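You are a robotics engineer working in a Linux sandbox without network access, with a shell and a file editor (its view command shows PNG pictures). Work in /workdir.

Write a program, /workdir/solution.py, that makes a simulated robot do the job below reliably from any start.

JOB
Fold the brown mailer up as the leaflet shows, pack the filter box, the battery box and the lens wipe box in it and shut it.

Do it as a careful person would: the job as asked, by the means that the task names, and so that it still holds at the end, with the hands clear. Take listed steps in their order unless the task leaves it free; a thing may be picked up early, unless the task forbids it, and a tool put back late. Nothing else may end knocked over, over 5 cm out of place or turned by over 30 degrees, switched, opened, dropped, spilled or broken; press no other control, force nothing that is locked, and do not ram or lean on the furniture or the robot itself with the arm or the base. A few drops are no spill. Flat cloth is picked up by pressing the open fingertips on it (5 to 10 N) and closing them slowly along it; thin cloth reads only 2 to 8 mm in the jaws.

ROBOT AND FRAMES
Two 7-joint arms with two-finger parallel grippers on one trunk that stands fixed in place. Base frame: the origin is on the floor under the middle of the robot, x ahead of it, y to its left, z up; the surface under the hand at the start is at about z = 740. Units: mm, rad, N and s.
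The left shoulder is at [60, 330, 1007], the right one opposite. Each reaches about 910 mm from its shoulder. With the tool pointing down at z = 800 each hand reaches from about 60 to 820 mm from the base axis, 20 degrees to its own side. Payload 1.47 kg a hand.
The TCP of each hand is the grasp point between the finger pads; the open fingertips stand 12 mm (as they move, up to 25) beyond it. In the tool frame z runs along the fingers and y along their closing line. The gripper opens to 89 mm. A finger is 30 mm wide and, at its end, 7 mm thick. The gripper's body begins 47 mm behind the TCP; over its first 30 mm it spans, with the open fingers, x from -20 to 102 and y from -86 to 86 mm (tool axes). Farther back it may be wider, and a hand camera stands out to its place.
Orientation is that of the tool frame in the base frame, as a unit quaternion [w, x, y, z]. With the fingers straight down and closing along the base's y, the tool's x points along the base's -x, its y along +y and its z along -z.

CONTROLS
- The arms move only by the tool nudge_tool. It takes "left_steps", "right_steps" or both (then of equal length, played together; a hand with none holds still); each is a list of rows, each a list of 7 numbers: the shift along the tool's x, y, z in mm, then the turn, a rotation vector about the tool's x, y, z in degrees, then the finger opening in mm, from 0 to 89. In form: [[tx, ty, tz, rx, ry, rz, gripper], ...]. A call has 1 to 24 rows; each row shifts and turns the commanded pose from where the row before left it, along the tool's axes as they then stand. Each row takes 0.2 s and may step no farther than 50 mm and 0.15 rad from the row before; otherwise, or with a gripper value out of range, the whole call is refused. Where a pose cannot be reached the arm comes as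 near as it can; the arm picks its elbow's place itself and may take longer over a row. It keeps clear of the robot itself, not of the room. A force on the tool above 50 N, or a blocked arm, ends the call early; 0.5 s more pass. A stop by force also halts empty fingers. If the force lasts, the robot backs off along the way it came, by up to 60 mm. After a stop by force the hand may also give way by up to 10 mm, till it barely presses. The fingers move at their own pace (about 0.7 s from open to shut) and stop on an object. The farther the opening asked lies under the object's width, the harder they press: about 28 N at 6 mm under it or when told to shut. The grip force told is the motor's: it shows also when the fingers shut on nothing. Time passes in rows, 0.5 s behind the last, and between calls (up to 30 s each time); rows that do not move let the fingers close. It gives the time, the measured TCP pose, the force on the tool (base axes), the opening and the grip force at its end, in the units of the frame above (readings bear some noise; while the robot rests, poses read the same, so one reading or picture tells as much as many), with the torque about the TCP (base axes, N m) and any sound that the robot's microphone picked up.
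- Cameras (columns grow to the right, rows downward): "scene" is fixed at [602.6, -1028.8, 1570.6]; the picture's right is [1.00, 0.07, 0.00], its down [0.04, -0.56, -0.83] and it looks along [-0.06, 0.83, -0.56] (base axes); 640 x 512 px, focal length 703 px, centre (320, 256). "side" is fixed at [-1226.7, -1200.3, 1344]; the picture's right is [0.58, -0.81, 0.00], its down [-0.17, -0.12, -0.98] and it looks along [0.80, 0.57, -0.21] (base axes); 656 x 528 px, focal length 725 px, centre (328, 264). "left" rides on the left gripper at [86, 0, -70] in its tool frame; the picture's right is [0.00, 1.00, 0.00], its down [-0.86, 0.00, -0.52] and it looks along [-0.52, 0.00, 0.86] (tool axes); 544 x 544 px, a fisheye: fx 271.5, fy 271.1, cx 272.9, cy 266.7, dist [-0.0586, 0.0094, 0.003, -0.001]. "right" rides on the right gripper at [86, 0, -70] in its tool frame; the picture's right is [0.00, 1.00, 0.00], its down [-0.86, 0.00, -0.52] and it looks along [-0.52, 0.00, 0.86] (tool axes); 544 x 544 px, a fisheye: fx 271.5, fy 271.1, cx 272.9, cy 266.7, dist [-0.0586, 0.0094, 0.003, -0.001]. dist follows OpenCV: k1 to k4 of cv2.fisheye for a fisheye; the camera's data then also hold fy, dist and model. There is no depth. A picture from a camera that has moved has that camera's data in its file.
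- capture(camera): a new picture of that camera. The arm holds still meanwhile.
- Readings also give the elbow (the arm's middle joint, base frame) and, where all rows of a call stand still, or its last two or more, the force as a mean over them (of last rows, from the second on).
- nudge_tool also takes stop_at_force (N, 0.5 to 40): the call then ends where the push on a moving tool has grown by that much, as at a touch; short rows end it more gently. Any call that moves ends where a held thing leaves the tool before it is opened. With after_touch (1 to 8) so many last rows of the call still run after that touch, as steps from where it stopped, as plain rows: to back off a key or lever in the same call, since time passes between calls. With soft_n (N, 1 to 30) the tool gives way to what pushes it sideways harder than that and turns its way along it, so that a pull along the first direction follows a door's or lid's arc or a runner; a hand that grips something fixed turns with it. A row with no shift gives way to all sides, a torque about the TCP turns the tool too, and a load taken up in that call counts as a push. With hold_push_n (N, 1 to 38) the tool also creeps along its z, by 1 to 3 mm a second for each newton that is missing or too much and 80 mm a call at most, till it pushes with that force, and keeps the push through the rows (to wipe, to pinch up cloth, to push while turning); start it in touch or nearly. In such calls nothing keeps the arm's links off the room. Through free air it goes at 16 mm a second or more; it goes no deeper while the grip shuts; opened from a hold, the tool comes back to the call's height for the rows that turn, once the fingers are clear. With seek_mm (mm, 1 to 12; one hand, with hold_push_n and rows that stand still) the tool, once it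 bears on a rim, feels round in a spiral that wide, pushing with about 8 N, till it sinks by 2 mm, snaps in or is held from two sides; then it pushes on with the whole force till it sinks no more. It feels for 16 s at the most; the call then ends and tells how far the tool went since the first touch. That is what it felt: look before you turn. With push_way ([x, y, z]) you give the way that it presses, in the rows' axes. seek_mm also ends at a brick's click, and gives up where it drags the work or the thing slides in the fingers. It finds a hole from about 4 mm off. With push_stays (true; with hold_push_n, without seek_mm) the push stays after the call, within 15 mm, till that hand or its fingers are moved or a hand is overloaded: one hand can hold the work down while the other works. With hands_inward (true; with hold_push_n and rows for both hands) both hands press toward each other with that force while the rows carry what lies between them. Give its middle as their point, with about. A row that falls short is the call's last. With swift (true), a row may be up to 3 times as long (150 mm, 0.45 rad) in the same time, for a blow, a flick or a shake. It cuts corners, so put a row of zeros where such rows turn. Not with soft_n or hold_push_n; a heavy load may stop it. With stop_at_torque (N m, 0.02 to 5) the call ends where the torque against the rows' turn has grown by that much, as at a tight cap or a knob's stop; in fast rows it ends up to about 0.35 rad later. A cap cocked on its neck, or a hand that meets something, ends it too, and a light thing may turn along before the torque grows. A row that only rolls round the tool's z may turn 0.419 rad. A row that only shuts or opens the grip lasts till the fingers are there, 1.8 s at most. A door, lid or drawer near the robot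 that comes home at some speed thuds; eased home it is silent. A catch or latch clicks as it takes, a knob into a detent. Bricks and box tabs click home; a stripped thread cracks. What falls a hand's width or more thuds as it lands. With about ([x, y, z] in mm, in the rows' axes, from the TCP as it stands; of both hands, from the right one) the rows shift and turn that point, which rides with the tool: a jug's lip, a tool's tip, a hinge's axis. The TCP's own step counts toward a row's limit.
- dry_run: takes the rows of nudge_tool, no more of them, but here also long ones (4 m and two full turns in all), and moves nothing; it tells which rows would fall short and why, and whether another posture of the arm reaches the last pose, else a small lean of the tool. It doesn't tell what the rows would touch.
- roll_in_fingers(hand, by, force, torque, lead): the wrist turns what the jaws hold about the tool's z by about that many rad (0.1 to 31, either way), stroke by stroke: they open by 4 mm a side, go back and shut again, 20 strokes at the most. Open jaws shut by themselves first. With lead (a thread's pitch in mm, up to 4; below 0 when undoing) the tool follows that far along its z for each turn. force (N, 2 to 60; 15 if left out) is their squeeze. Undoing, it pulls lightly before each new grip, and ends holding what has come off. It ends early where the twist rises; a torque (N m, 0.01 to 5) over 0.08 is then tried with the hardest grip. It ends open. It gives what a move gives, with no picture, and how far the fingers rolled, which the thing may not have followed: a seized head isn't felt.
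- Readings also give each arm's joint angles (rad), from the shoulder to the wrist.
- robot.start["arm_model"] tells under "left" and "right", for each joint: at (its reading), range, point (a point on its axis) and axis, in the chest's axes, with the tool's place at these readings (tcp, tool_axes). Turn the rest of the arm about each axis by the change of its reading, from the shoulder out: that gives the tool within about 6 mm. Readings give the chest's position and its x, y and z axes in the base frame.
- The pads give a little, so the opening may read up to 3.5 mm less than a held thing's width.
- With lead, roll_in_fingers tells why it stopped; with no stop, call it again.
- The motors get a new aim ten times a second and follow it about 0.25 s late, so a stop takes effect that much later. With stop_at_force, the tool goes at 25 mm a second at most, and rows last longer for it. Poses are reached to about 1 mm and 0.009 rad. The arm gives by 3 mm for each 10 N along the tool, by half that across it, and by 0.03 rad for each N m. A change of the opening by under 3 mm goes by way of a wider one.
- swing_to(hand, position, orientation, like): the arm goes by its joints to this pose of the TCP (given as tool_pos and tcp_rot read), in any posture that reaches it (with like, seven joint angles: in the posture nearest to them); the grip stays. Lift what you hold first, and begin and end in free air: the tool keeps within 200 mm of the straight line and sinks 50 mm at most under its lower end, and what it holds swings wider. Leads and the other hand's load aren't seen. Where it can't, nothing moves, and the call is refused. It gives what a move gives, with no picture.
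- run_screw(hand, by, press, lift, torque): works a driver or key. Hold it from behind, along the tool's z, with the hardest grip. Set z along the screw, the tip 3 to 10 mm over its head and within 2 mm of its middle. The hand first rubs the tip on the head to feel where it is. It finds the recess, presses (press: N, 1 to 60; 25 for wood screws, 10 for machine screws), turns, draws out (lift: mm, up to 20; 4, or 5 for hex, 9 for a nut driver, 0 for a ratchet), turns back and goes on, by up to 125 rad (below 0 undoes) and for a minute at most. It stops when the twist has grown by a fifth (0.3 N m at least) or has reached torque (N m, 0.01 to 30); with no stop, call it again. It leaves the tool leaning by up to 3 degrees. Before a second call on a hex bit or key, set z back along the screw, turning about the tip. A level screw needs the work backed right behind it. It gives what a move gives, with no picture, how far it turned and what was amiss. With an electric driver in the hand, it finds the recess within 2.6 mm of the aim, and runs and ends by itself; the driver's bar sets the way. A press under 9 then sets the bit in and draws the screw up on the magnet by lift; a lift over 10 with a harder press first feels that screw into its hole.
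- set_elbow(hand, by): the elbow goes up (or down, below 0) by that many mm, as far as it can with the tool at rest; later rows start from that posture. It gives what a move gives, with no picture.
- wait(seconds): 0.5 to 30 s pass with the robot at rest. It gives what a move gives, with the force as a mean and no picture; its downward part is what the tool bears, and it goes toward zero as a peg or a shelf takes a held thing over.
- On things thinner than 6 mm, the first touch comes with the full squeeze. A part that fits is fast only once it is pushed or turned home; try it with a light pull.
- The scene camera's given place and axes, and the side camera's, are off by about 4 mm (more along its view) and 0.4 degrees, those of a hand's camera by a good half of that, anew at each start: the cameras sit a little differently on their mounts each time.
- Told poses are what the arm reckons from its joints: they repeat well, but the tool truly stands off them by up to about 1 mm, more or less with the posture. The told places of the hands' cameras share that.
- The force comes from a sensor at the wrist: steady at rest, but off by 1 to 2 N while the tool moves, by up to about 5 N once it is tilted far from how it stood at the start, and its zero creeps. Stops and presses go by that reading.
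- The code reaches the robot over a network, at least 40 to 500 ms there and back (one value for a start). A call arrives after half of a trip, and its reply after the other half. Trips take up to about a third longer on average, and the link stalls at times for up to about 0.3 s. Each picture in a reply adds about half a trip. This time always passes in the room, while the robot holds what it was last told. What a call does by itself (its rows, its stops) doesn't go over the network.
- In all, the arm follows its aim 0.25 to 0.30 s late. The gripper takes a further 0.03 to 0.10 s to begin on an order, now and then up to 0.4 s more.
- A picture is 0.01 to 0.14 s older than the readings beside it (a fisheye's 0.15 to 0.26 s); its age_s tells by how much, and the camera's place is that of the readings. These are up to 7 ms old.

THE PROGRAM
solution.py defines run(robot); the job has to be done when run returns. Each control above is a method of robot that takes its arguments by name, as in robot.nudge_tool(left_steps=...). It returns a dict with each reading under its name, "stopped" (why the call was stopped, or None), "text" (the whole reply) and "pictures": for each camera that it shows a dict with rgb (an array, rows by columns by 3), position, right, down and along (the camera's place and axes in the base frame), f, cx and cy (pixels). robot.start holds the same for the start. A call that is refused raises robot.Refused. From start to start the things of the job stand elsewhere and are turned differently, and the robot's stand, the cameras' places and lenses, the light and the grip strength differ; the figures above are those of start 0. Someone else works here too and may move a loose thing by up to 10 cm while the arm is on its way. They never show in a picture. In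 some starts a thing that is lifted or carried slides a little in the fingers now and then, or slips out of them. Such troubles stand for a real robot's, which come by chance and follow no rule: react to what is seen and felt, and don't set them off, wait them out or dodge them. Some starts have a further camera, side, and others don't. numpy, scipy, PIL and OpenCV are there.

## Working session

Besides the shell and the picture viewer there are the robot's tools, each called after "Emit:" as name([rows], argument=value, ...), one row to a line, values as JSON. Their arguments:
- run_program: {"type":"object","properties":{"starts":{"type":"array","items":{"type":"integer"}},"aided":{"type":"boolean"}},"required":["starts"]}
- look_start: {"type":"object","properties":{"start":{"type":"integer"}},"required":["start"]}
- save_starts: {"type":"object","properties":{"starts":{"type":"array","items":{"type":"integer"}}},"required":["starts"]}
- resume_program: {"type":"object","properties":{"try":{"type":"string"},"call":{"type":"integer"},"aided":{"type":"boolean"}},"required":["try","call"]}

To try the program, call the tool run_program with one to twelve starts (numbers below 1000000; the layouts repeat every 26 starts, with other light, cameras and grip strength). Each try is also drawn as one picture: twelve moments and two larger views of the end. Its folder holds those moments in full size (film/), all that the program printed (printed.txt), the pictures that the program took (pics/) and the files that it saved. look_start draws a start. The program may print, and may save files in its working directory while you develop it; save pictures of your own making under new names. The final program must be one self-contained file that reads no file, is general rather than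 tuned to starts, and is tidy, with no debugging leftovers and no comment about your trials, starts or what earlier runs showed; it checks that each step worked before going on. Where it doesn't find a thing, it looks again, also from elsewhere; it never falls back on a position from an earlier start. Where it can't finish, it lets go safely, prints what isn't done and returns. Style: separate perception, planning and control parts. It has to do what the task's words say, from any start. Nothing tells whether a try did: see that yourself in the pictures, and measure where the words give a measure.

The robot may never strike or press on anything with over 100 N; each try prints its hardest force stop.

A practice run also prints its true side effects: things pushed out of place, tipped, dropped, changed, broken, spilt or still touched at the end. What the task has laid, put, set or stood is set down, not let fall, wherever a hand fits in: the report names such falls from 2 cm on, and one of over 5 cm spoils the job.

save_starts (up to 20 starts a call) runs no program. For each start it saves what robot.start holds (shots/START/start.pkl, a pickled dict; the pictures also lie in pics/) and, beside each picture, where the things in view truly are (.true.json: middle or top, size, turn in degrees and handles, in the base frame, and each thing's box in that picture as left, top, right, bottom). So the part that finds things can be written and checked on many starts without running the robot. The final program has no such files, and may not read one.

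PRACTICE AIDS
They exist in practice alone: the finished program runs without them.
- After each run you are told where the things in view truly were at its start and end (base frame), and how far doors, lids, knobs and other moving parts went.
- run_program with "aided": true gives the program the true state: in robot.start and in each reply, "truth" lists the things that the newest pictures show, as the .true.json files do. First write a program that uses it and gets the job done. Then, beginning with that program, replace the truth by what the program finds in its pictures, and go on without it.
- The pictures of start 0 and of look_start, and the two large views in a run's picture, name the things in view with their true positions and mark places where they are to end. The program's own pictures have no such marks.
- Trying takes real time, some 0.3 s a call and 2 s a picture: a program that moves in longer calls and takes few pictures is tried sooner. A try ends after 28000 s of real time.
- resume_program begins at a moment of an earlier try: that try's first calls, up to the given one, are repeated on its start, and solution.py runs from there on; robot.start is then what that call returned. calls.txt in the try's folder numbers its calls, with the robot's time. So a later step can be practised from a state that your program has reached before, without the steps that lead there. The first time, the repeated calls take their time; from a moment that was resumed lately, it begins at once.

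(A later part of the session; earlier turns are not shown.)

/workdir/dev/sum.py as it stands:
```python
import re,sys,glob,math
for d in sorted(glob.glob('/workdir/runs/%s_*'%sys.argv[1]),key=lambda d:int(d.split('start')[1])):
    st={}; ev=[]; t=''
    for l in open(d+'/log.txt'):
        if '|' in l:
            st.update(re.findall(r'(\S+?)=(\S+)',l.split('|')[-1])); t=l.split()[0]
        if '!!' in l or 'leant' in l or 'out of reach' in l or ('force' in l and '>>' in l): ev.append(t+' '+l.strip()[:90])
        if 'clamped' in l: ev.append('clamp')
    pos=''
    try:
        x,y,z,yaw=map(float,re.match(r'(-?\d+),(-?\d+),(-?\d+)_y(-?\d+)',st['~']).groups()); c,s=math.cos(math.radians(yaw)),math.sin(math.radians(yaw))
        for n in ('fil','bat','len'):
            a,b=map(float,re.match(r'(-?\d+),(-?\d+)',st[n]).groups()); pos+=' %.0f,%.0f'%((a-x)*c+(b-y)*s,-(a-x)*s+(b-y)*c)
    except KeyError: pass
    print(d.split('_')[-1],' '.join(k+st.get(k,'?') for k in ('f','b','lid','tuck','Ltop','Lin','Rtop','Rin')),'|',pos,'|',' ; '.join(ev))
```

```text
truly, parts that move: brown mailer left front ear turns from 90 (shut) to 0 (open) degrees: -0 at the start, -1.6 to 147.2 on the way, 89.6 at the end; brown mailer left outer wall turns from 90 (shut) to 0 (open) degrees: 0 at the start, -0.4 to 90.5 on the way, 89.6 at the end; brown mailer left wall top turns from 90 (shut) to 0 (open) degrees: 0 at the start, -2.6 to 90.1 on the way, 83.5 at the end; brown mailer front wall turns from 90 (shut) to 0 (open) degrees: 0 at the start, 0 to 135.7 on the way, 90.8 at the end; brown mailer left inner wall turns from 90 (shut) to 0 (open) degrees: 0 at the start, 0 to 140 on the way, 96.4 at the end; brown mailer left back ear turns from 90 (shut) to 0 (open) degrees: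 0 at the start, -1.2 to 142.7 on the way, 89.5 at the end; brown mailer back wall turns from 90 (shut) to 0 (open) degrees: -0 at the start, -0.1 to 136.4 on the way, 89.6 at the end; brown mailer right lid wing turns from 90 (shut) to 0 (open) degrees: 0 at the start, -0.4 to 89.1 on the way, 88.6 at the end
Trying again: emulated slip.
Trying again: a move was stopped: stopped in row 19 (right hand): the held thing left the tool; the commanded pose is now the measured one.
Trying again: emulated slip.
Trying again: a move was stopped: stopped in row 9 (right hand): the held thing left the tool; the commanded pose is now the measured one.
Trying again: a move was stopped: stopped in row 20 (right hand): the held thing left the tool; the commanded pose is now the measured one.
Trying again: emulated slip.
The mailer is folded, packed and shut.

start 115: the program ran to its end; ended at 1610 s after 614 calls; force stops 0; side effects: filter box was let fall 4 cm into its place; picture: runs/077_start115/film.png
truly, at the start (base frame, mm): brown mailer middle [546.0, -112.0, 741.0], turned -87.0 degrees; filter box middle [633.0, 154.0, 748.0], turned 83.0 degrees; brown mailer inside top [550.0, -112.0, 743.0], turned -87.0 degrees; battery box middle [628.0, -424.0, 751.0], turned 40.0 degrees; lens wipe box middle [773.0, -417.0, 749.0], turned -127.0 degrees; brown mailer left front ear middle [448.0, 5.0, 741.0], turned to -0.0 degrees (shut 90.0, open 0.0); brown mailer left inner wall middle [535.0, 87.0, 741.0], turned to 0.0 degrees (shut 90.0, open 0.0); brown mailer left wall top middle [537.0, 53.0, 741.0], turned to 0.0 degrees (shut 90.0, open 0.0); brown mailer left outer wall middle [539.0, 18.0, 741.0], turned to 0.0 degrees (shut 90.0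, open 0.0); brown mailer left back ear middle [631.0, 16.0, 741.0], turned to 0.0 degrees (shut 90.0, open 0.0); brown mailer front wall middle [453.0, -117.0, 741.0], turned to 0.0 degrees (shut 90.0, open 0.0); brown mailer back wall middle [639.0, -107.0, 741.0], turned to -0.0 degrees (shut 90.0, open 0.0); brown mailer right front ear middle [461.0, -239.0, 741.0], turned to -0.0 degrees (shut 90.0, open 0.0); brown mailer left lid wing middle [725.0, 9.0, 741.0], turned to 0.0 degrees (shut 90.0, open 0.0); brown mailer right outer wall middle [553.0, -242.0, 741.0], turned to 0.0 degrees (shut 90.0, open 0.0); brown mailer right wall top middle [555.0, -276.0, 741.0], turned to 0.0 degrees (shut 90.0, open 0.0)
truly, at the end (base frame, mm): brown mailer middle [561.0, -31.0, 741.0], turned -84.0 degrees; filter box middle [525.0, 24.0, 771.0], turned 6.0 degrees; brown mailer inside top [565.0, -30.0, 743.0], turned -84.0 degrees; battery box middle [583.0, 31.0, 755.0], turned 96.0 degrees; lens wipe box middle [587.0, -83.0, 752.0], turned -82.0 degrees; brown mailer left wall top middle [551.0, 64.0, 805.0], turned to 86.2 degrees (shut 90.0, open 0.0); brown mailer right wall top middle [571.0, -125.0, 805.0], turned to 86.4 degrees (shut 90.0, open 0.0); brown mailer left lid wing middle [553.0, 57.0, 782.0], turned to 88.2 degrees (shut 90.0, open 0.0); brown mailer left front ear middle [516.0, 60.0, 772.0], turned to 89.5 degrees (shut 90.0, open 0.0); brown mailer right front ear middle [537.0, -129.0, 772.0], turned to 89.5 degrees (shut 90.0, open 0.0); brown mailer lid middle [564.0, -30.0, 806.0], turned to 90.4 degrees (shut 90.0, open 0.0); brown mailer right lid wing middle [572.0, -118.0, 782.0], turned to 88.5 degrees (shut 90.0, open 0.0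); brown mailer left outer wall middle [550.0, 67.0, 773.0], turned to 89.6 degrees (shut 90.0, open 0.0); brown mailer left inner wall middle [551.0, 61.0, 774.0], turned to 93.9 degrees (shut 90.0, open 0.0); brown mailer tuck flap middle [503.0, -37.0, 779.0], turned to 88.7 degrees (shut 90.0, open 0.0); brown mailer right inner wall middle [571.0, -122.0, 774.0], turned to 93.4 degrees (shut 90.0, open 0.0)
truly, parts that move: brown mailer left front ear turns from 90 (shut) to 0 (open) degrees: -0 at the start, -1.9 to 147.1 on the way, 89.5 at the end; brown mailer left inner wall turns from 90 (shut) to 0 (open) degrees: 0 at the start, 0 to 140.3 on the way, 93.9 at the end; brown mailer left wall top turns from 90 (shut) to 0 (open) degrees: 0 at the start, -2.5 to 90.4 on the way, 86.2 at the end; brown mailer left outer wall turns from 90 (shut) to 0 (open) degrees: 0 at the start, -0.1 to 90.5 on the way, 89.6 at the end; brown mailer left back ear turns from 90 (shut) to 0 (open) degrees: 0 at the start, -2.7 to 144.2 on the way, 89.5 at the end; brown mailer front wall turns from 90 (shut) to 0 (open) degrees: 0 at the start, -0.1 to 135.8 on the way, 89.3 at the end; brown mailer back wall turns from 90 (shut) to 0 (open) degrees: -0 at the start, -0.1 to 136.3 on the way, 88.5 at the end; brown mailer right front ear turns from 90 (shut) to 0 (open) degrees: -0 at the start, -0.6 to 148.9 on the way, 89.5 at the end
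Trying again: emulated slip.
Trying again: emulated slip.
Trying again: emulated slip.
Trying again: a move was stopped: stopped in row 3 (right hand): the held thing left the tool; the commanded pose is now the measured one.
The mailer is folded, packed and shut.

start 116: the program ran to its end; ended at 1533 s after 579 calls; force stops 0; side effects: filter box was let fall 4 cm into its place; picture: runs/077_start116/film.png
truly, at the start (base frame, mm): brown mailer middle [462.0, 68.0, 741.0], turned -112.0 degrees; filter box middle [328.0, 298.0, 748.0], turned 148.0 degrees; brown mailer inside top [466.0, 67.0, 743.0], turned -112.0 degrees; battery box middle [396.0, -246.0, 751.0], turned -138.0 degrees; lens wipe box middle [575.0, -306.0, 749.0], turned 16.0 degrees; brown mailer right back ear middle [502.0, -80.0, 741.0], turned to 0.0 degrees (shut 90.0, open 0.0); brown mailer right inner wall middle [389.0, -117.0, 741.0], turned to 0.0 degrees (shut 90.0, open 0.0); brown mailer left front ear middle [423.0, 216.0, 741.0], turned to -0.0 degrees (shut 90.0, open 0.0); brown mailer right lid wing middle [594.0, -103.0, 741.0], turned to 0.0 degrees (shut 90.0, open 0.0); brown mailer right wall top middle [401.0, -85.0, 741.0], turned to 0.0 degrees (shut 90.0, open 0.0); brown mailer left outer wall middle [511.0, 189.0, 741.0], turned to 0.0 degrees (shut 90.0, open 0.0); brown mailer front wall middle [376.0, 102.0, 741.0], turned to 0.0 degrees (shut 90.0, open 0.0); brown mailer right outer wall middle [414.0, -53.0, 741.0], turned to 0.0 degrees (shut 90.0, open 0.0); brown mailer left wall top middle [523.0, 221.0, 741.0], turned to 0.0 degrees (shut 90.0, open 0.0); brown mailer left inner wall middle [536.0, 253.0, 741.0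], turned to 0.0 degrees (shut 90.0, open 0.0); brown mailer left back ear middle [593.0, 148.0, 741.0], turned to 0.0 degrees (shut 90.0, open 0.0)
truly, at the end (base frame, mm): brown mailer middle [496.0, -26.0, 741.0], turned -86.0 degrees; filter box middle [465.0, 38.0, 782.0], turned 4.0 degrees; brown mailer inside top [500.0, -26.0, 743.0], turned -86.0 degrees; battery box middle [519.0, 37.0, 754.0], turned -86.0 degrees; lens wipe box middle [514.0, -78.0, 752.0], turned 94.0 degrees; brown mailer left wall top middle [489.0, 69.0, 805.0], turned to 86.4 degrees (shut 90.0, open 0.0); brown mailer left lid wing middle [486.0, 61.0, 801.0], turned to 88.6 degrees (shut 90.0, open 0.0); brown mailer tuck flap middle [439.0, -30.0, 814.0], turned to 98.7 degrees (shut 90.0, open 0.0); brown mailer right wall top middle [503.0, -121.0, 805.0], turned to 86.7 degrees (shut 90.0, open 0.0); brown mailer right lid wing middle [499.0, -114.0, 801.0], turned to 88.6 degrees (shut 90.0, open 0.0); brown mailer lid middle [500.0, -26.0, 823.0], turned to 71.5 degrees (shut 90.0, open 0.0); brown mailer left front ear middle [453.0, 66.0, 774.0], turned to 89.5 degrees (shut 90.0, open 0.0); brown mailer right front ear middle [467.0, -124.0, 774.0], turned to 89.5 degrees (shut 90.0, open 0.0); brown mailer left outer wall middle [489.0, 72.0, 773.0], turned to 89.6 degrees (shut 90.0, open 0.0); brown mailer left inner wall middle [489.0, 65.0, 774.0], turned to 93.0 degrees (shut 90.0, open 0.0); brown mailer right inner wall middle [503.0, -117.0, 774.0], turned to 92.6 degrees (shut 90.0, open 0.0)
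truly, parts that move: brown mailer right back ear turns from 90 (shut) to 0 (open) degrees: 0 at the start, -1.2 to 144.5 on the way, 89.5 at the end; brown mailer right inner wall turns from 90 (shut) to 0 (open) degrees: 0 at the start, 0 to 141.2 on the way, 92.6 at the end; brown mailer left front ear turns from 90 (shut) to 0 (open) degrees: -0 at the start, -1.9 to 149.6 on the way, 89.5 at the end; brown mailer right lid wing turns from 90 (shut) to 0 (open) degrees: 0 at the start, -0.2 to 89.3 on the way, 88.6 at the end; brown mailer right wall top turns from 90 (shut) to 0 (open) degrees: 0 at the start, -3 to 90.6 on the way, 86.7 at the end; brown mailer left outer wall turns from 90 (shut) to 0 (open) degrees: 0 at the start, -0.6 to 90.5 on the way, 89.6 at the end; brown mailer front wall turns from 90 (shut) to 0 (open) degrees: 0 at the start, 0 to 135.9 on the way, 86 at the end; brown mailer right outer wall turns from 90 (shut) to 0 (open) degrees: 0 at the start, 0 to 90.5 on the way, 89.5 at the end
Trying again: emulated slip.
Trying again: emulated slip.
Trying again: emulated slip.
Trying again: a move was stopped: stopped in row 3 (right hand): the held thing left the tool; the commanded pose is now the measured one.
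Stopped because the lid does not go all the way down. Not done: shutting the lid.

start 117: the program ran to its end; ended at 286 s after 102 calls; force stops 0; side effects: none; picture: runs/077_start117/film.png
truly, at the start (base frame, mm): brown mailer middle [522.0, -83.0, 741.0], turned -112.0 degrees; filter box middle [486.0, 256.0, 748.0], turned 67.0 degrees; brown mailer inside top [526.0, -84.0, 743.0], turned -112.0 degrees; battery box middle [511.0, -387.0, 751.0], turned -125.0 degrees; lens wipe box middle [501.0, -509.0, 749.0], turned 102.0 degrees; brown mailer right inner wall middle [448.0, -267.0, 741.0], turned to 0.0 degrees (shut 90.0, open 0.0); brown mailer right wall top middle [461.0, -235.0, 741.0], turned to 0.0 degrees (shut 90.0, open 0.0); brown mailer right front ear middle [392.0, -162.0, 741.0], turned to -0.0 degrees (shut 90.0, open 0.0); brown mailer front wall middle [436.0, -48.0, 741.0], turned to 0.0 degrees (shut 90.0, open 0.0); brown mailer left front ear middle [483.0, 65.0, 741.0], turned to -0.0 degrees (shut 90.0, open 0.0); brown mailer right outer wall middle [474.0, -203.0, 741.0], turned to 0.0 degrees (shut 90.0, open 0.0); brown mailer right back ear middle [562.0, -230.0, 741.0], turned to 0.0 degrees (shut 90.0, open 0.0); brown mailer left outer wall middle [571.0, 38.0, 741.0], turned to 0.0 degrees (shut 90.0, open 0.0); brown mailer left wall top middle [584.0, 70.0, 741.0], turned to 0.0 degrees (shut 90.0, open 0.0); brown mailer left inner wall middle [597.0, 102.0, 741.0], turned to 0.0 degrees (shut 90.0, open 0.0); brown mailer left back ear middle [653.0, -3.0, 741.0], turned to 0.0 degrees (shut 90.0, open 0.0)
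truly, at the end (base frame, mm): brown mailer middle [607.0, -121.0, 741.0], turned -91.0 degrees; filter box middle [486.0, 256.0, 748.0], turned 67.0 degrees; brown mailer inside top [611.0, -121.0, 743.0], turned -91.0 degrees; battery box middle [603.0, -534.0, 751.0], turned -130.0 degrees; lens wipe box middle [501.0, -509.0, 749.0], turned 102.0 degrees; brown mailer right front ear middle [543.0, -242.0, 772.0], turned to 11.6 degrees (shut 90.0, open 0.0); brown mailer left front ear middle [541.0, 2.0, 771.0], turned to -1.4 degrees (shut 90.0, open 0.0); brown mailer front wall middle [539.0, -120.0, 772.0], turned to 79.5 degrees (shut 90.0, open 0.0); brown mailer right outer wall middle [604.0, -251.0, 742.0], turned to 0.2 degrees (shut 90.0, open 0.0); brown mailer right wall top middle [604.0, -286.0, 742.0], turned to -0.3 degrees (shut 90.0, open 0.0); brown mailer left outer wall middle [609.0, 9.0, 742.0], turned to 0.3 degrees (shut 90.0, open 0.0); brown mailer left wall top middle [610.0, 44.0, 742.0], turned to 0.0 degrees (shut 90.0, open 0.0); brown mailer right inner wall middle [603.0, -320.0, 742.0], turned to 0.2 degrees (shut 90.0, open 0.0); brown mailer left inner wall middle [610.0, 78.0, 742.0], turned to -0.0 degrees (shut 90.0, open 0.0); brown mailer right back ear middle [696.0, -245.0, 742.0], turned to 0.3 degrees (shut 90.0, open 0.0); brown mailer left back ear middle [701.0, -1.0, 742.0], turned to 0.4 degrees (shut 90.0, open 0.0)
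truly, parts that move: brown mailer right inner wall turns from 90 (shut) to 0 (open) degrees: 0 at the start, 0 to 0.3 on the way, 0.2 at the end; brown mailer right wall top turns from 90 (shut) to 0 (open) degrees: 0 at the start, -0.3 to 0 on the way, -0.3 at the end; brown mailer right front ear turns from 90 (shut) to 0 (open) degrees: -0 at the start, -0.8 to 69 on the way, 11.6 at the end; brown mailer front wall turns from 90 (shut) to 0 (open) degrees: 0 at the start, 0 to 135.7 on the way, 79.5 at the end; brown mailer left front ear turns from 90 (shut) to 0 (open) degrees: -0 at the start, -1.7 to -0 on the way, -1.4 at the end; brown mailer right outer wall turns from 90 (shut) to 0 (open) degrees: 0 at the start, -0.1 to 0.2 on the way, 0.2 at the end; brown mailer right back ear turns from 90 (shut) to 0 (open) degrees: 0 at the start, 0 to 0.3 on the way, 0.3 at the end; brown mailer left outer wall turns from 90 (shut) to 0 (open) degrees: 0 at the start, 0 to 0.3 on the way, 0.3 at the end
Trying again: the left arm does not reach its work.
Trying again: the left arm does not reach its work.
Trying again: the left arm does not reach its work.
Stopped because the back wall could not be folded. Not done: raising the front and the back wall, turning the ears in, raising the side walls, rolling the side walls over, packing, shutting the lid.

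start 118: the program ran to its end; ended at 1403 s after 528 calls; force stops 0; side effects: spare cell was dropped, not set down; spare wipes was dropped, not set down; battery box was let fall 6 cm into its place; lens wipe box was let fall 8 cm into its place; picture: runs/077_start118/film.png
truly, at the start (base frame, mm): brown mailer middle [557.0, 185.0, 741.0], turned -106.0 degrees; filter box middle [633.0, 482.0, 748.0], turned 34.0 degrees; brown mailer inside top [561.0, 184.0, 743.0], turned -106.0 degrees; battery box middle [505.0, -116.0, 751.0], turned 173.0 degrees; lens wipe box middle [639.0, -186.0, 749.0], turned 120.0 degrees; brown mailer right inner wall middle [503.0, -6.0, 741.0], turned to 0.0 degrees (shut 90.0, open 0.0); brown mailer right wall top middle [513.0, 27.0, 741.0], turned to 0.0 degrees (shut 90.0, open 0.0); brown mailer right outer wall middle [522.0, 60.0, 741.0], turned to 0.0 degrees (shut 90.0, open 0.0); brown mailer front wall middle [468.0, 210.0, 741.0], turned to 0.0 degrees (shut 90.0, open 0.0); brown mailer right front ear middle [436.0, 92.0, 741.0], turned to -0.0 degrees (shut 90.0, open 0.0); brown mailer left front ear middle [502.0, 328.0, 741.0], turned to -0.0 degrees (shut 90.0, open 0.0); brown mailer right back ear middle [612.0, 43.0, 741.0], turned to 0.0 degrees (shut 90.0, open 0.0); brown mailer left outer wall middle [593.0, 310.0, 741.0], turned to 0.0 degrees (shut 90.0, open 0.0); brown mailer left wall top middle [602.0, 344.0, 741.0], turned to 0.0 degrees (shut 90.0, open 0.0); brown mailer right lid wing middle [706.0, 29.0, 741.0], turned to 0.0 degrees (shut 90.0, open 0.0); brown mailer left inner wall middle [611.0, 377.0, 741.0], turned to 0.0 degrees (shut 90.0, open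 0.0)
truly, at the end (base frame, mm): brown mailer middle [514.0, -24.0, 741.0], turned -84.0 degrees; filter box middle [490.0, -8.0, 751.0], turned 95.0 degrees; brown mailer inside top [518.0, -24.0, 743.0], turned -84.0 degrees; battery box middle [518.0, -75.0, 772.0], turned -89.0 degrees; lens wipe box middle [523.0, -77.0, 752.0], turned -83.0 degrees; brown mailer left wall top middle [505.0, 70.0, 805.0], turned to 85.7 degrees (shut 90.0, open 0.0); brown mailer right wall top middle [524.0, -119.0, 805.0], turned to 83.6 degrees (shut 90.0, open 0.0); brown mailer left lid wing middle [506.0, 63.0, 781.0], turned to 88.1 degrees (shut 90.0, open 0.0); brown mailer left front ear middle [471.0, 67.0, 771.0], turned to 89.6 degrees (shut 90.0, open 0.0); brown mailer lid middle [516.0, -24.0, 805.0], turned to 89.9 degrees (shut 90.0, open 0.0); brown mailer right lid wing middle [524.0, -112.0, 781.0], turned to 88.5 degrees (shut 90.0, open 0.0); brown mailer left outer wall middle [504.0, 74.0, 773.0], turned to 89.6 degrees (shut 90.0, open 0.0); brown mailer left inner wall middle [505.0, 67.0, 774.0], turned to 94.5 degrees (shut 90.0, open 0.0); brown mailer right inner wall middle [523.0, -116.0, 774.0], turned to 96.2 degrees (shut 90.0, open 0.0); brown mailer right outer wall middle [524.0, -122.0, 773.0], turned to 89.6 degrees (shut 90.0, open 0.0); brown mailer tuck flap middle [456.0, -30.0, 777.0], turned to 89.8 degrees (shut 90.0, open 0.0)
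truly, parts that move: brown mailer right inner wall turns from 90 (shut) to 0 (open) degrees: 0 at the start, 0 to 140.2 on the way, 96.2 at the end; brown mailer right wall top turns from 90 (shut) to 0 (open) degrees: 0 at the start, -3 to 88.8 on the way, 83.6 at the end; brown mailer right outer wall turns from 90 (shut) to 0 (open) degrees: 0 at the start, 0 to 90.5 on the way, 89.6 at the end; brown mailer front wall turns from 90 (shut) to 0 (open) degrees: 0 at the start, 0 to 136.1 on the way, 90.4 at the end; brown mailer right front ear turns from 90 (shut) to 0 (open) degrees: -0 at the start, -0.7 to 146.4 on the way, 89.6 at the end; brown mailer left front ear turns from 90 (shut) to 0 (open) degrees: -0 at the start, -2.2 to 147.6 on the way, 89.6 at the end; brown mailer right back ear turns from 90 (shut) to 0 (open) degrees: 0 at the start, -0.5 to 145.6 on the way, 89.5 at the end; brown mailer left outer wall turns from 90 (shut) to 0 (open) degrees: 0 at the start, -0.1 to 90.5 on the way, 89.6 at the end
Trying again: emulated slip.
Trying again: emulated slip.
Trying again: emulated slip.
The mailer is folded, packed and shut.

start 119: the program ran to its end; ended at 1539 s after 603 calls; force stops 0; side effects: none; picture: runs/077_start119/film.png
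truly, at the start (base frame, mm): brown mailer middle [560.0, 43.0, 741.0], turned -84.0 degrees; filter box middle [518.0, 348.0, 748.0], turned 78.0 degrees; brown mailer inside top [564.0, 44.0, 743.0], turned -84.0 degrees; battery box middle [749.0, -136.0, 751.0], turned 112.0 degrees; lens wipe box middle [714.0, -250.0, 749.0], turned 32.0 degrees; brown mailer left front ear middle [457.0, 156.0, 741.0], turned to -0.0 degrees (shut 90.0, open 0.0); brown mailer left wall top middle [544.0, 207.0, 741.0], turned to 0.0 degrees (shut 90.0, open 0.0); brown mailer left inner wall middle [540.0, 241.0, 741.0], turned to 0.0 degrees (shut 90.0, open 0.0); brown mailer left outer wall middle [547.0, 173.0, 741.0], turned to 0.0 degrees (shut 90.0, open 0.0); brown mailer front wall middle [468.0, 34.0, 741.0], turned to 0.0 degrees (shut 90.0, open 0.0); brown mailer left back ear middle [639.0, 174.0, 741.0], turned to 0.0 degrees (shut 90.0, open 0.0); brown mailer back wall middle [653.0, 53.0, 741.0], turned to -0.0 degrees (shut 90.0, open 0.0); brown mailer right front ear middle [481.0, -88.0, 741.0], turned to -0.0 degrees (shut 90.0, open 0.0)
truly, at the end (base frame, mm): brown mailer middle [513.0, -29.0, 741.0], turned -85.0 degrees; filter box middle [501.0, -28.0, 751.0], turned 4.0 degrees; battery box middle [527.0, 30.0, 754.0], turned 95.0 degrees; lens wipe box middle [536.0, -80.0, 752.0], turned -84.0 degrees; brown mailer left wall top middle [505.0, 66.0, 805.0], turned to 83.4 degrees (shut 90.0, open 0.0); brown mailer right wall top middle [521.0, -124.0, 805.0], turned to 84.0 degrees (shut 90.0, open 0.0); brown mailer left front ear middle [471.0, 63.0, 772.0], turned to 89.5 degrees (shut 90.0, open 0.0); brown mailer left lid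 wing middle [507.0, 59.0, 780.0], turned to 87.9 degrees (shut 90.0, open 0.0); brown mailer right lid wing middle [522.0, -116.0, 780.0], turned to 88.7 degrees (shut 90.0, open 0.0); brown mailer lid middle [515.0, -29.0, 804.0], turned to 91.3 degrees (shut 90.0, open 0.0); brown mailer left inner wall middle [505.0, 62.0, 774.0], turned to 97.0 degrees (shut 90.0, open 0.0); brown mailer left outer wall middle [505.0, 69.0, 773.0], turned to 89.6 degrees (shut 90.0, open 0.0); brown mailer right inner wall middle [521.0, -120.0, 774.0], turned to 95.6 degrees (shut 90.0, open 0.0); brown mailer right outer wall middle [521.0, -127.0, 773.0], turned to 89.6 degrees (shut 90.0, open 0.0); brown mailer tuck flap middle [455.0, -34.0, 774.0], turned to 88.2 degrees (shut 90.0, open 0.0); brown mailer front wall middle [451.0, -34.0, 773.0], turned to 89.5 degrees (shut 90.0, open 0.0)
truly, parts that move: brown mailer left front ear turns from 90 (shut) to 0 (open) degrees: -0 at the start, -2.1 to 148.8 on the way, 89.5 at the end; brown mailer left wall top turns from 90 (shut) to 0 (open) degrees: 0 at the start, -2.7 to 89.2 on the way, 83.4 at the end; brown mailer left inner wall turns from 90 (shut) to 0 (open) degrees: 0 at the start, 0 to 141.3 on the way, 97 at the end; brown mailer left outer wall turns from 90 (shut) to 0 (open) degrees: 0 at the start, -0.1 to 90.5 on the way, 89.6 at the end; brown mailer front wall turns from 90 (shut) to 0 (open) degrees: 0 at the start, -0.1 to 136 on the way, 89.5 at the end; brown mailer left back ear turns from 90 (shut) to 0 (open) degrees: 0 at the start, -1.2 to 145.7 on the way, 89.6 at the end; brown mailer back wall turns from 90 (shut) to 0 (open) degrees: -0 at the start, -0.1 to 136.4 on the way, 89.7 at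 the end; brown mailer right front ear turns from 90 (shut) to 0 (open) degrees: -0 at the start, -0.6 to 146.5 on the way, 89.5 at the end
Trying again: emulated slip.
Trying again: emulated slip.
Trying again: emulated slip.
The mailer is folded, packed and shut.

start 120: the program ran to its end; ended at 1499 s after 580 calls; force stops 0; side effects: none; picture: runs/077_start120/film.png
truly, at the start (base frame, mm): brown mailer middle [440.0, 4.0, 741.0], turned -120.0 degrees; filter box middle [575.0, 291.0, 748.0], turned -24.0 degrees; brown mailer inside top [443.0, 2.0, 743.0], turned -120.0 degrees; battery box middle [383.0, -315.0, 751.0], turned 61.0 degrees; lens wipe box middle [599.0, -322.0, 749.0], turned -180.0 degrees; brown mailer left outer wall middle [505.0, 116.0, 741.0], turned to 0.0 degrees (shut 90.0, open 0.0); brown mailer left front ear middle [422.0, 155.0, 741.0], turned to -0.0 degrees (shut 90.0, open 0.0); brown mailer left wall top middle [523.0, 146.0, 741.0], turned to 0.0 degrees (shut 90.0, open 0.0); brown mailer front wall middle [359.0, 50.0, 741.0], turned to 0.0 degrees (shut 90.0, open 0.0); brown mailer left inner wall middle [540.0, 176.0, 741.0], turned to 0.0 degrees (shut 90.0, open 0.0); brown mailer left back ear middle [580.0, 63.0, 741.0], turned to 0.0 degrees (shut 90.0, open 0.0); brown mailer back wall middle [520.0, -43.0, 741.0], turned to -0.0 degrees (shut 90.0, open 0.0); brown mailer right front ear middle [299.0, -56.0, 741.0], turned to -0.0 degrees (shut 90.0, open 0.0); brown mailer right outer wall middle [374.0, -109.0, 741.0], turned to 0.0 degrees (shut 90.0, open 0.0); brown mailer left lid wing middle [655.0, 6.0, 741.0], turned to 0.0 degrees (shut 90.0, open 0.0); brown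 mailer lid middle [599.0, -89.0, 741.0], turned to -0.0 degrees (shut 90.0, open 0.0)
truly, at the end (base frame, mm): brown mailer middle [489.0, -33.0, 741.0], turned -89.0 degrees; filter box middle [475.0, -29.0, 751.0], turned -89.0 degrees; brown mailer inside top [493.0, -33.0, 743.0], turned -89.0 degrees; battery box middle [509.0, 26.0, 754.0], turned 90.0 degrees; lens wipe box middle [506.0, -88.0, 752.0], turned -85.0 degrees; brown mailer right wall top middle [490.0, -128.0, 805.0], turned to 85.8 degrees (shut 90.0, open 0.0); brown mailer left wall top middle [488.0, 62.0, 805.0], turned to 85.3 degrees (shut 90.0, open 0.0); brown mailer right front ear middle [456.0, -128.0, 771.0], turned to 89.6 degrees (shut 90.0, open 0.0); brown mailer left front ear middle [454.0, 62.0, 771.0], turned to 89.6 degrees (shut 90.0, open 0.0); brown mailer right lid wing middle [490.0, -120.0, 781.0], turned to 88.4 degrees (shut 90.0, open 0.0); brown mailer left lid wing middle [489.0, 55.0, 781.0], turned to 87.9 degrees (shut 90.0, open 0.0); brown mailer lid middle [490.0, -33.0, 804.0], turned to 90.4 degrees (shut 90.0, open 0.0); brown mailer right inner wall middle [489.0, -124.0, 774.0], turned to 94.0 degrees (shut 90.0, open 0.0); brown mailer left inner wall middle [488.0, 59.0, 774.0], turned to 95.1 degrees (shut 90.0, open 0.0); brown mailer right outer wall middle [490.0, -131.0, 773.0], turned to 89.6 degrees (shut 90.0, open 0.0); brown mailer left outer wall middle [488.0, 66.0, 773.0], turned to 89.6 degrees (shut 90.0, open 0.0)
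truly, parts that move: brown mailer left outer wall turns from 90 (shut) to 0 (open) degrees: 0 at the start, 0 to 90.5 on the way, 89.6 at the end; brown mailer left front ear turns from 90 (shut) to 0 (open) degrees: -0 at the start, -2.1 to 146.4 on the way, 89.6 at the end; brown mailer left wall top turns from 90 (shut) to 0 (open) degrees: 0 at the start, -2.4 to 89.1 on the way, 85.3 at the end; brown mailer front wall turns from 90 (shut) to 0 (open) degrees: 0 at the start, 0 to 136 on the way, 90.7 at the end; brown mailer left inner wall turns from 90 (shut) to 0 (open) degrees: 0 at the start, 0 to 140.3 on the way, 95.1 at the end; brown mailer left back ear turns from 90 (shut) to 0 (open) degrees: 0 at the start, -2.7 to 143.9 on the way, 89.5 at the end; brown mailer back wall turns from 90 (shut) to 0 (open) degrees: -0 at the start, -0.1 to 136.2 on the way, 89.7 at the end; brown mailer right front ear turns from 90 (shut) to 0 (open) degrees: -0 at the start, -0.4 to 148.2 on the way, 89.6 at the end
Trying again: emulated slip.
Trying again: a move was stopped: stopped in row 13 (right hand): the held thing left the tool; the commanded pose is now the measured one.
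Trying again: emulated slip.
Trying again: emulated slip.
The mailer is folded, packed and shut.

start 121: the program ran to its end; ended at 1474 s after 544 calls; force stops 0; side effects: spare wipes was dropped, not set down; battery box was let fall 5 cm into its place; lens wipe box was let fall 8 cm into its place; picture: runs/077_start121/film.png
truly, at the start (base frame, mm): brown mailer middle [540.0, -9.0, 741.0], turned -103.0 degrees; filter box middle [495.0, 380.0, 748.0], turned -11.0 degrees; brown mailer inside top [544.0, -10.0, 743.0], turned -103.0 degrees; battery box middle [500.0, -328.0, 751.0], turned 167.0 degrees; lens wipe box middle [633.0, -302.0, 749.0], turned 67.0 degrees; brown mailer left front ear middle [477.0, 130.0, 741.0], turned to -0.0 degrees (shut 90.0, open 0.0); brown mailer right inner wall middle [496.0, -204.0, 741.0], turned to 0.0 degrees (shut 90.0, open 0.0); brown mailer right wall top middle [504.0, -170.0, 741.0], turned to 0.0 degrees (shut 90.0, open 0.0); brown mailer right front ear middle [423.0, -109.0, 741.0], turned to -0.0 degrees (shut 90.0, open 0.0); brown mailer left wall top middle [575.0, 152.0, 741.0], turned to 0.0 degrees (shut 90.0, open 0.0); brown mailer left outer wall middle [568.0, 118.0, 741.0], turned to 0.0 degrees (shut 90.0, open 0.0); brown mailer left inner wall middle [583.0, 185.0, 741.0], turned to 0.0 degrees (shut 90.0, open 0.0); brown mailer front wall middle [449.0, 11.0, 741.0], turned to 0.0 degrees (shut 90.0, open 0.0); brown mailer right outer wall middle [511.0, -136.0, 741.0], turned to 0.0 degrees (shut 90.0, open 0.0); brown mailer right back ear middle [603.0, -149.0, 741.0], turned to 0.0 degrees (shut 90.0, open 0.0); brown mailer left back ear middle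 [656.0, 90.0, 741.0], turned to 0.0 degrees (shut 90.0, open 0.0)
truly, at the end (base frame, mm): brown mailer middle [524.0, -31.0, 741.0], turned -90.0 degrees; brown mailer inside top [528.0, -31.0, 743.0], turned -90.0 degrees; battery box middle [511.0, -101.0, 783.0], turned 111.0 degrees; lens wipe box middle [538.0, -84.0, 752.0], turned 89.0 degrees; brown mailer right wall top middle [524.0, -126.0, 805.0], turned to 86.0 degrees (shut 90.0, open 0.0); brown mailer left wall top middle [525.0, 64.0, 805.0], turned to 86.8 degrees (shut 90.0, open 0.0); brown mailer right lid wing middle [524.0, -118.0, 784.0], turned to 88.9 degrees (shut 90.0, open 0.0); brown mailer left lid wing middle [525.0, 57.0, 784.0], turned to 88.1 degrees (shut 90.0, open 0.0); brown mailer right front ear middle [490.0, -126.0, 771.0], turned to 89.5 degrees (shut 90.0, open 0.0); brown mailer left front ear middle [491.0, 64.0, 771.0], turned to 89.6 degrees (shut 90.0, open 0.0); brown mailer lid middle [526.0, -31.0, 807.0], turned to 87.6 degrees (shut 90.0, open 0.0); brown mailer right inner wall middle [524.0, -122.0, 774.0], turned to 93.3 degrees (shut 90.0, open 0.0); brown mailer right outer wall middle [524.0, -130.0, 773.0], turned to 89.6 degrees (shut 90.0, open 0.0); brown mailer left outer wall middle [525.0, 68.0, 773.0], turned to 89.6 degrees (shut 90.0, open 0.0); brown mailer left inner wall middle [525.0, 61.0, 774.0], turned to 93.3 degrees (shut 90.0, open 0.0); brown mailer tuck flap middle [466.0, -31.0, 782.0], turned to 91.9 degrees (shut 90.0, open 0.0)
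truly, parts that move: brown mailer left front ear turns from 90 (shut) to 0 (open) degrees: -0 at the start, -1.6 to 144.3 on the way, 89.6 at the end; brown mailer right inner wall turns from 90 (shut) to 0 (open) degrees: 0 at the start, 0 to 139.8 on the way, 93.3 at the end; brown mailer right wall top turns from 90 (shut) to 0 (open) degrees: 0 at the start, -2.7 to 90 on the way, 86 at the end; brown mailer right front ear turns from 90 (shut) to 0 (open) degrees: -0 at the start, -0.5 to 145.3 on the way, 89.5 at the end; brown mailer left wall top turns from 90 (shut) to 0 (open) degrees: 0 at the start, -2.6 to 89 on the way, 86.8 at the end; brown mailer left outer wall turns from 90 (shut) to 0 (open) degrees: 0 at the start, -0.2 to 90.5 on the way, 89.6 at the end; brown mailer left inner wall turns from 90 (shut) to 0 (open) degrees: 0 at the start, 0 to 140.2 on the way, 93.3 at the end; brown mailer front wall turns from 90 (shut) to 0 (open) degrees: 0 at the start, 0 to 135.6 on the way, 90.6 at the end
Trying again: emulated slip.
Trying again: emulated slip.
Trying again: emulated slip.
Trying again: a finger came down on something in the mailer.
The mailer is folded, packed and shut.
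```

```bash
cd /workdir; ls; wc -l src/*.py; python3 dev/sum.py 077 | head -150
```

```text
dev
pics
runs
shots
solution.py
src
start0
  105 src/a_geom.py
  121 src/b_model.py
  357 src/c_see.py
  572 src/d_plan.py
  176 src/e_control.py
  686 src/f_job.py
 2017 total
start112 f90 b90 lid90 tuck90 Ltop82 Lin98 Rtop84 Rin97 |  -5,-17 -60,18 52,15 | 876.2 !! TROUBLE emulated slip ; 1057.9 !! TROUBLE emulated slip ; 1251.2 !! TROUBLE emulated slip ; clamp
start113 f88 b91 lid91 tuck89 Ltop84 Lin96 Rtop82 Rin98 |  -4,-19 -59,10 55,11 | 58.9 !! TROUBLE the battery box is not where it was ; 851.5 !! TROUBLE emulated slip ; 1031.8 !! TROUBLE emulated slip ; 1218.3 !! TROUBLE emulated slip
start114 f91 b90 lid90 tuck89 Ltop84 Lin96 Rtop82 Rin97 |  -4,-16 -58,14 53,9 | 711.8 !! TROUBLE swing_to was refused: it found no way there; nothing moved ; 762.1 !! TROUBLE emulated slip ; 841.1 !! TROUBLE a move was stopped: stopped in row 19 (right hand): the held thing left the too ; 979.5 !! TROUBLE emulated slip ; 1058.4 !! TROUBLE a move was stopped: stopped in row 9 (right hand): the held thing left the tool ; 1098.5 !! TROUBLE a move was stopped: stopped in row 20 (right hand): the held thing left the too ; 1233.6 !! TROUBLE emulated slip ; clamp
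start115 f89 b89 lid90 tuck89 Ltop86 Lin94 Rtop86 Rin93 |  -58,-30 -59,28 54,20 | 854.6 !! TROUBLE emulated slip ; 1142.0 !! TROUBLE emulated slip ; 1326.5 !! TROUBLE emulated slip ; 1493.4 !! TROUBLE a move was stopped: stopped in row 3 (right hand): the held thing left the tool ; clamp
start116 f86 b90 lid72 tuck99 Ltop86 Lin93 Rtop87 Rin93 |  -66,-26 -61,27 53,14 | 951.9 !! TROUBLE emulated slip ; 1096.7 !! TROUBLE emulated slip ; 1277.5 !! TROUBLE emulated slip ; 1446.5 !! TROUBLE a move was stopped: stopped in row 3 (right hand): the held thing left the tool ; clamp ; clamp ; 1532.2 !! TROUBLE the lid does not go all the way down
start117 f80 b0 lid? tuck? Ltop? Lin? Rtop? Rin? |  -375,-128 413,3 390,-99 | 255.3 !! TROUBLE the left arm does not reach its work ; 267.4 !! TROUBLE the left arm does not reach its work ; 279.5 !! TROUBLE the left arm does not reach its work ; 285.1 !! TROUBLE the back wall could not be folded
start118 f90 b90 lid90 tuck90 Ltop86 Lin95 Rtop84 Rin96 |  -18,-22 51,-1 54,3 | 878.7 !! TROUBLE emulated slip ; 999.0 !! TROUBLE emulated slip ; 1046.8 !! TROUBLE emulated slip ; clamp
start119 f90 b91 lid91 tuck88 Ltop83 Lin97 Rtop84 Rin96 |  -2,-12 -58,19 53,18 | 880.9 !! TROUBLE emulated slip ; 1064.1 !! TROUBLE emulated slip ; 1240.7 !! TROUBLE emulated slip
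start120 f91 b90 lid90 tuck89 Ltop85 Lin95 Rtop86 Rin94 |  -4,-14 -59,21 55,16 | 888.1 >> right hand out of reach, approached as far as the arm can: row 4 (row 4: joint 7 at its ; 888.1 !! TROUBLE emulated slip ; 934.7 !! TROUBLE a move was stopped: stopped in row 13 (right hand): the held thing left the too ; 1048.4 !! TROUBLE emulated slip ; 1153.9 !! TROUBLE emulated slip ; clamp
start121 f91 b90 lid88 tuck92 Ltop87 Lin93 Rtop86 Rin93 |  -18,-20 70,-13 53,14 | 1008.6 !! TROUBLE emulated slip ; 1095.3 !! TROUBLE emulated slip ; 1145.7 !! TROUBLE emulated slip ; 1174.5 !! TROUBLE a finger came down on something in the mailer ; clamp
```

```bash
cd /workdir; head -c 6000 runs/077_start117/log.txt; ls runs/077_start117 runs/077_start117/pics | head -60
```

```text
 29.6 #12 survey 504.0 [-1.7 -2.7  2.8  0.1 -0.3  0.1] [-2.6  0.8  1.2 -0.  -0.1  0. ] | bat=511,-387,751_y-125 fil=486,256,748_y67 len=501,-509,749_y102 ~=522,-83,741_y-112
      seen [ 522.6  -81.7 -111.9]
 29.6 #12 arrange [ 612. -120.  -90.] 11 battery box |
      grip bat 2 cost 0.1 (0, 10, False)
      grip bat 2 cost 0.1 (0, 10, False)
 29.6 #12 enter right 0.1 |
 41.1 #15 hover battery box 1.9 0.2 88.4 |
 47.5 #18 gripped 44.0 | bat=511,-388,751_y-125
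 54.2 #21 set down [-0.8 -0.9  0.3] 44.0 | bat=603,-534,751_y-130
 89.7 #37 survey 348.0 [-1.7 -2.8  2.9  0.2 -0.2  0.1] [-2.8  0.7  1.6 -0.  -0.1  0.1] |
      seen [ 522.8  -81.8 -111.9]
 89.7 #37 arrange [ 612. -120.  -90.] 8 |
 89.7 #37 enter left 0.1 |
103.9 #40 cage left -0.4 |
103.9 #40 enter right 0.1 |
115.0 #43 cage right 0.5 |
116.8 #44 caged [-1.9  1.4  3.3] [ 0.8 -1.   1.7] |
120.4 #45 slid [-1.5  1.4  2.6] [-1.8 -0.9  2.9] | ~=606,-121,742_y-92
161.1 #61 survey 348.0 [-1.6 -2.5  2.9  0.2 -0.2  0.1] [-2.5  0.8  1.5 -0.  -0.1  0.1] |
      seen [ 606.  -119.6  -91.5]
161.1 #61 arrange [ 612. -120.  -90.] 1 |
161.1 #61 enter left 1.8 |
174.0 #64 touched [ 0.6 -0.1 -0.2] |
177.3 #66 held [ 0.2 -0.5 -0.7] [-3.2  2.3 24. ] |
177.3 #66 enter right 1.5 |
188.2 #71 lift 1.3 [ 5.7 -1.6  3.8] [-2.  -3.  24.1] |
189.2 #72 lift 1.3 [ 7.3 -2.6  4.1] [-2.2 -2.9 24. ] |
193.9 #73 lifting [ 4.8 -3.8  9.1] | Rfe=69
203.1 #76 grasp ear 2.7 [ 0.  -0.7 -0.7] | Rfe=60
229.3 #82 peak [ 0.9 -0.6  4.2] | Lfe=-2 Rfe=-1 b=1 f=136 ~=608,-121,743_y-91_t1
249.1 #90 look | Lfe=-1 Rfe=12 Rout=0 f=80 ~=607,-121,741_y-91
      seen [ 606.6 -120.1  -90.8] f=80 Rfe=11
255.3 #91 enter left 41.6 | b=0
   !! TROUBLE the left arm does not reach its work
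260.9 #94 look |
      seen [ 606.6 -120.2  -90.8] f=80 Rfe=11 b=0 Rbe=-2 lid=-1
267.4 #95 enter left 43.8 |
   !! TROUBLE the left arm does not reach its work
273.1 #98 look |
      seen [ 606.6 -120.1  -90.8] f=80 Rfe=12 b=0 Rbe=-1 lid=-1
279.5 #99 enter left 43.6 |
   !! TROUBLE the left arm does not reach its work
285.1 #102 look |
      seen [ 606.6 -120.   -90.8] f=80 Rfe=12 b=0 Rbe=-2 lid=-1
   !! TROUBLE the back wall could not be folded
runs/077_start117:
calls.txt
film
film.png
log.txt
pics
pics.pkl
printed.txt
solution.py

runs/077_start117/pics:
000_left.json
000_left.png
000_right.json
000_right.png
000_scene.json
000_scene.png
000_side.json
000_side.png
003_left.json
003_left.png
005_right.json
005_right.png
010_left.json
010_left.png
011_right.json
011_right.png
016_left.json
016_left.png
017_right.json
017_right.png
021_right.json
021_right.png
038_left.json
038_left.png
039_right.json
039_right.png
044_left.json
044_left.png
045_right.json
045_right.png
050_left.json
050_left.png
051_right.json
051_right.png
072_left.json
072_left.png
073_right.json
073_right.png
077_left.json
077_left.png
078_right.json
078_right.png
082_left.json
082_left.png
083_right.json
083_right.png
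118_left.json
118_left.png
119_right.json
```

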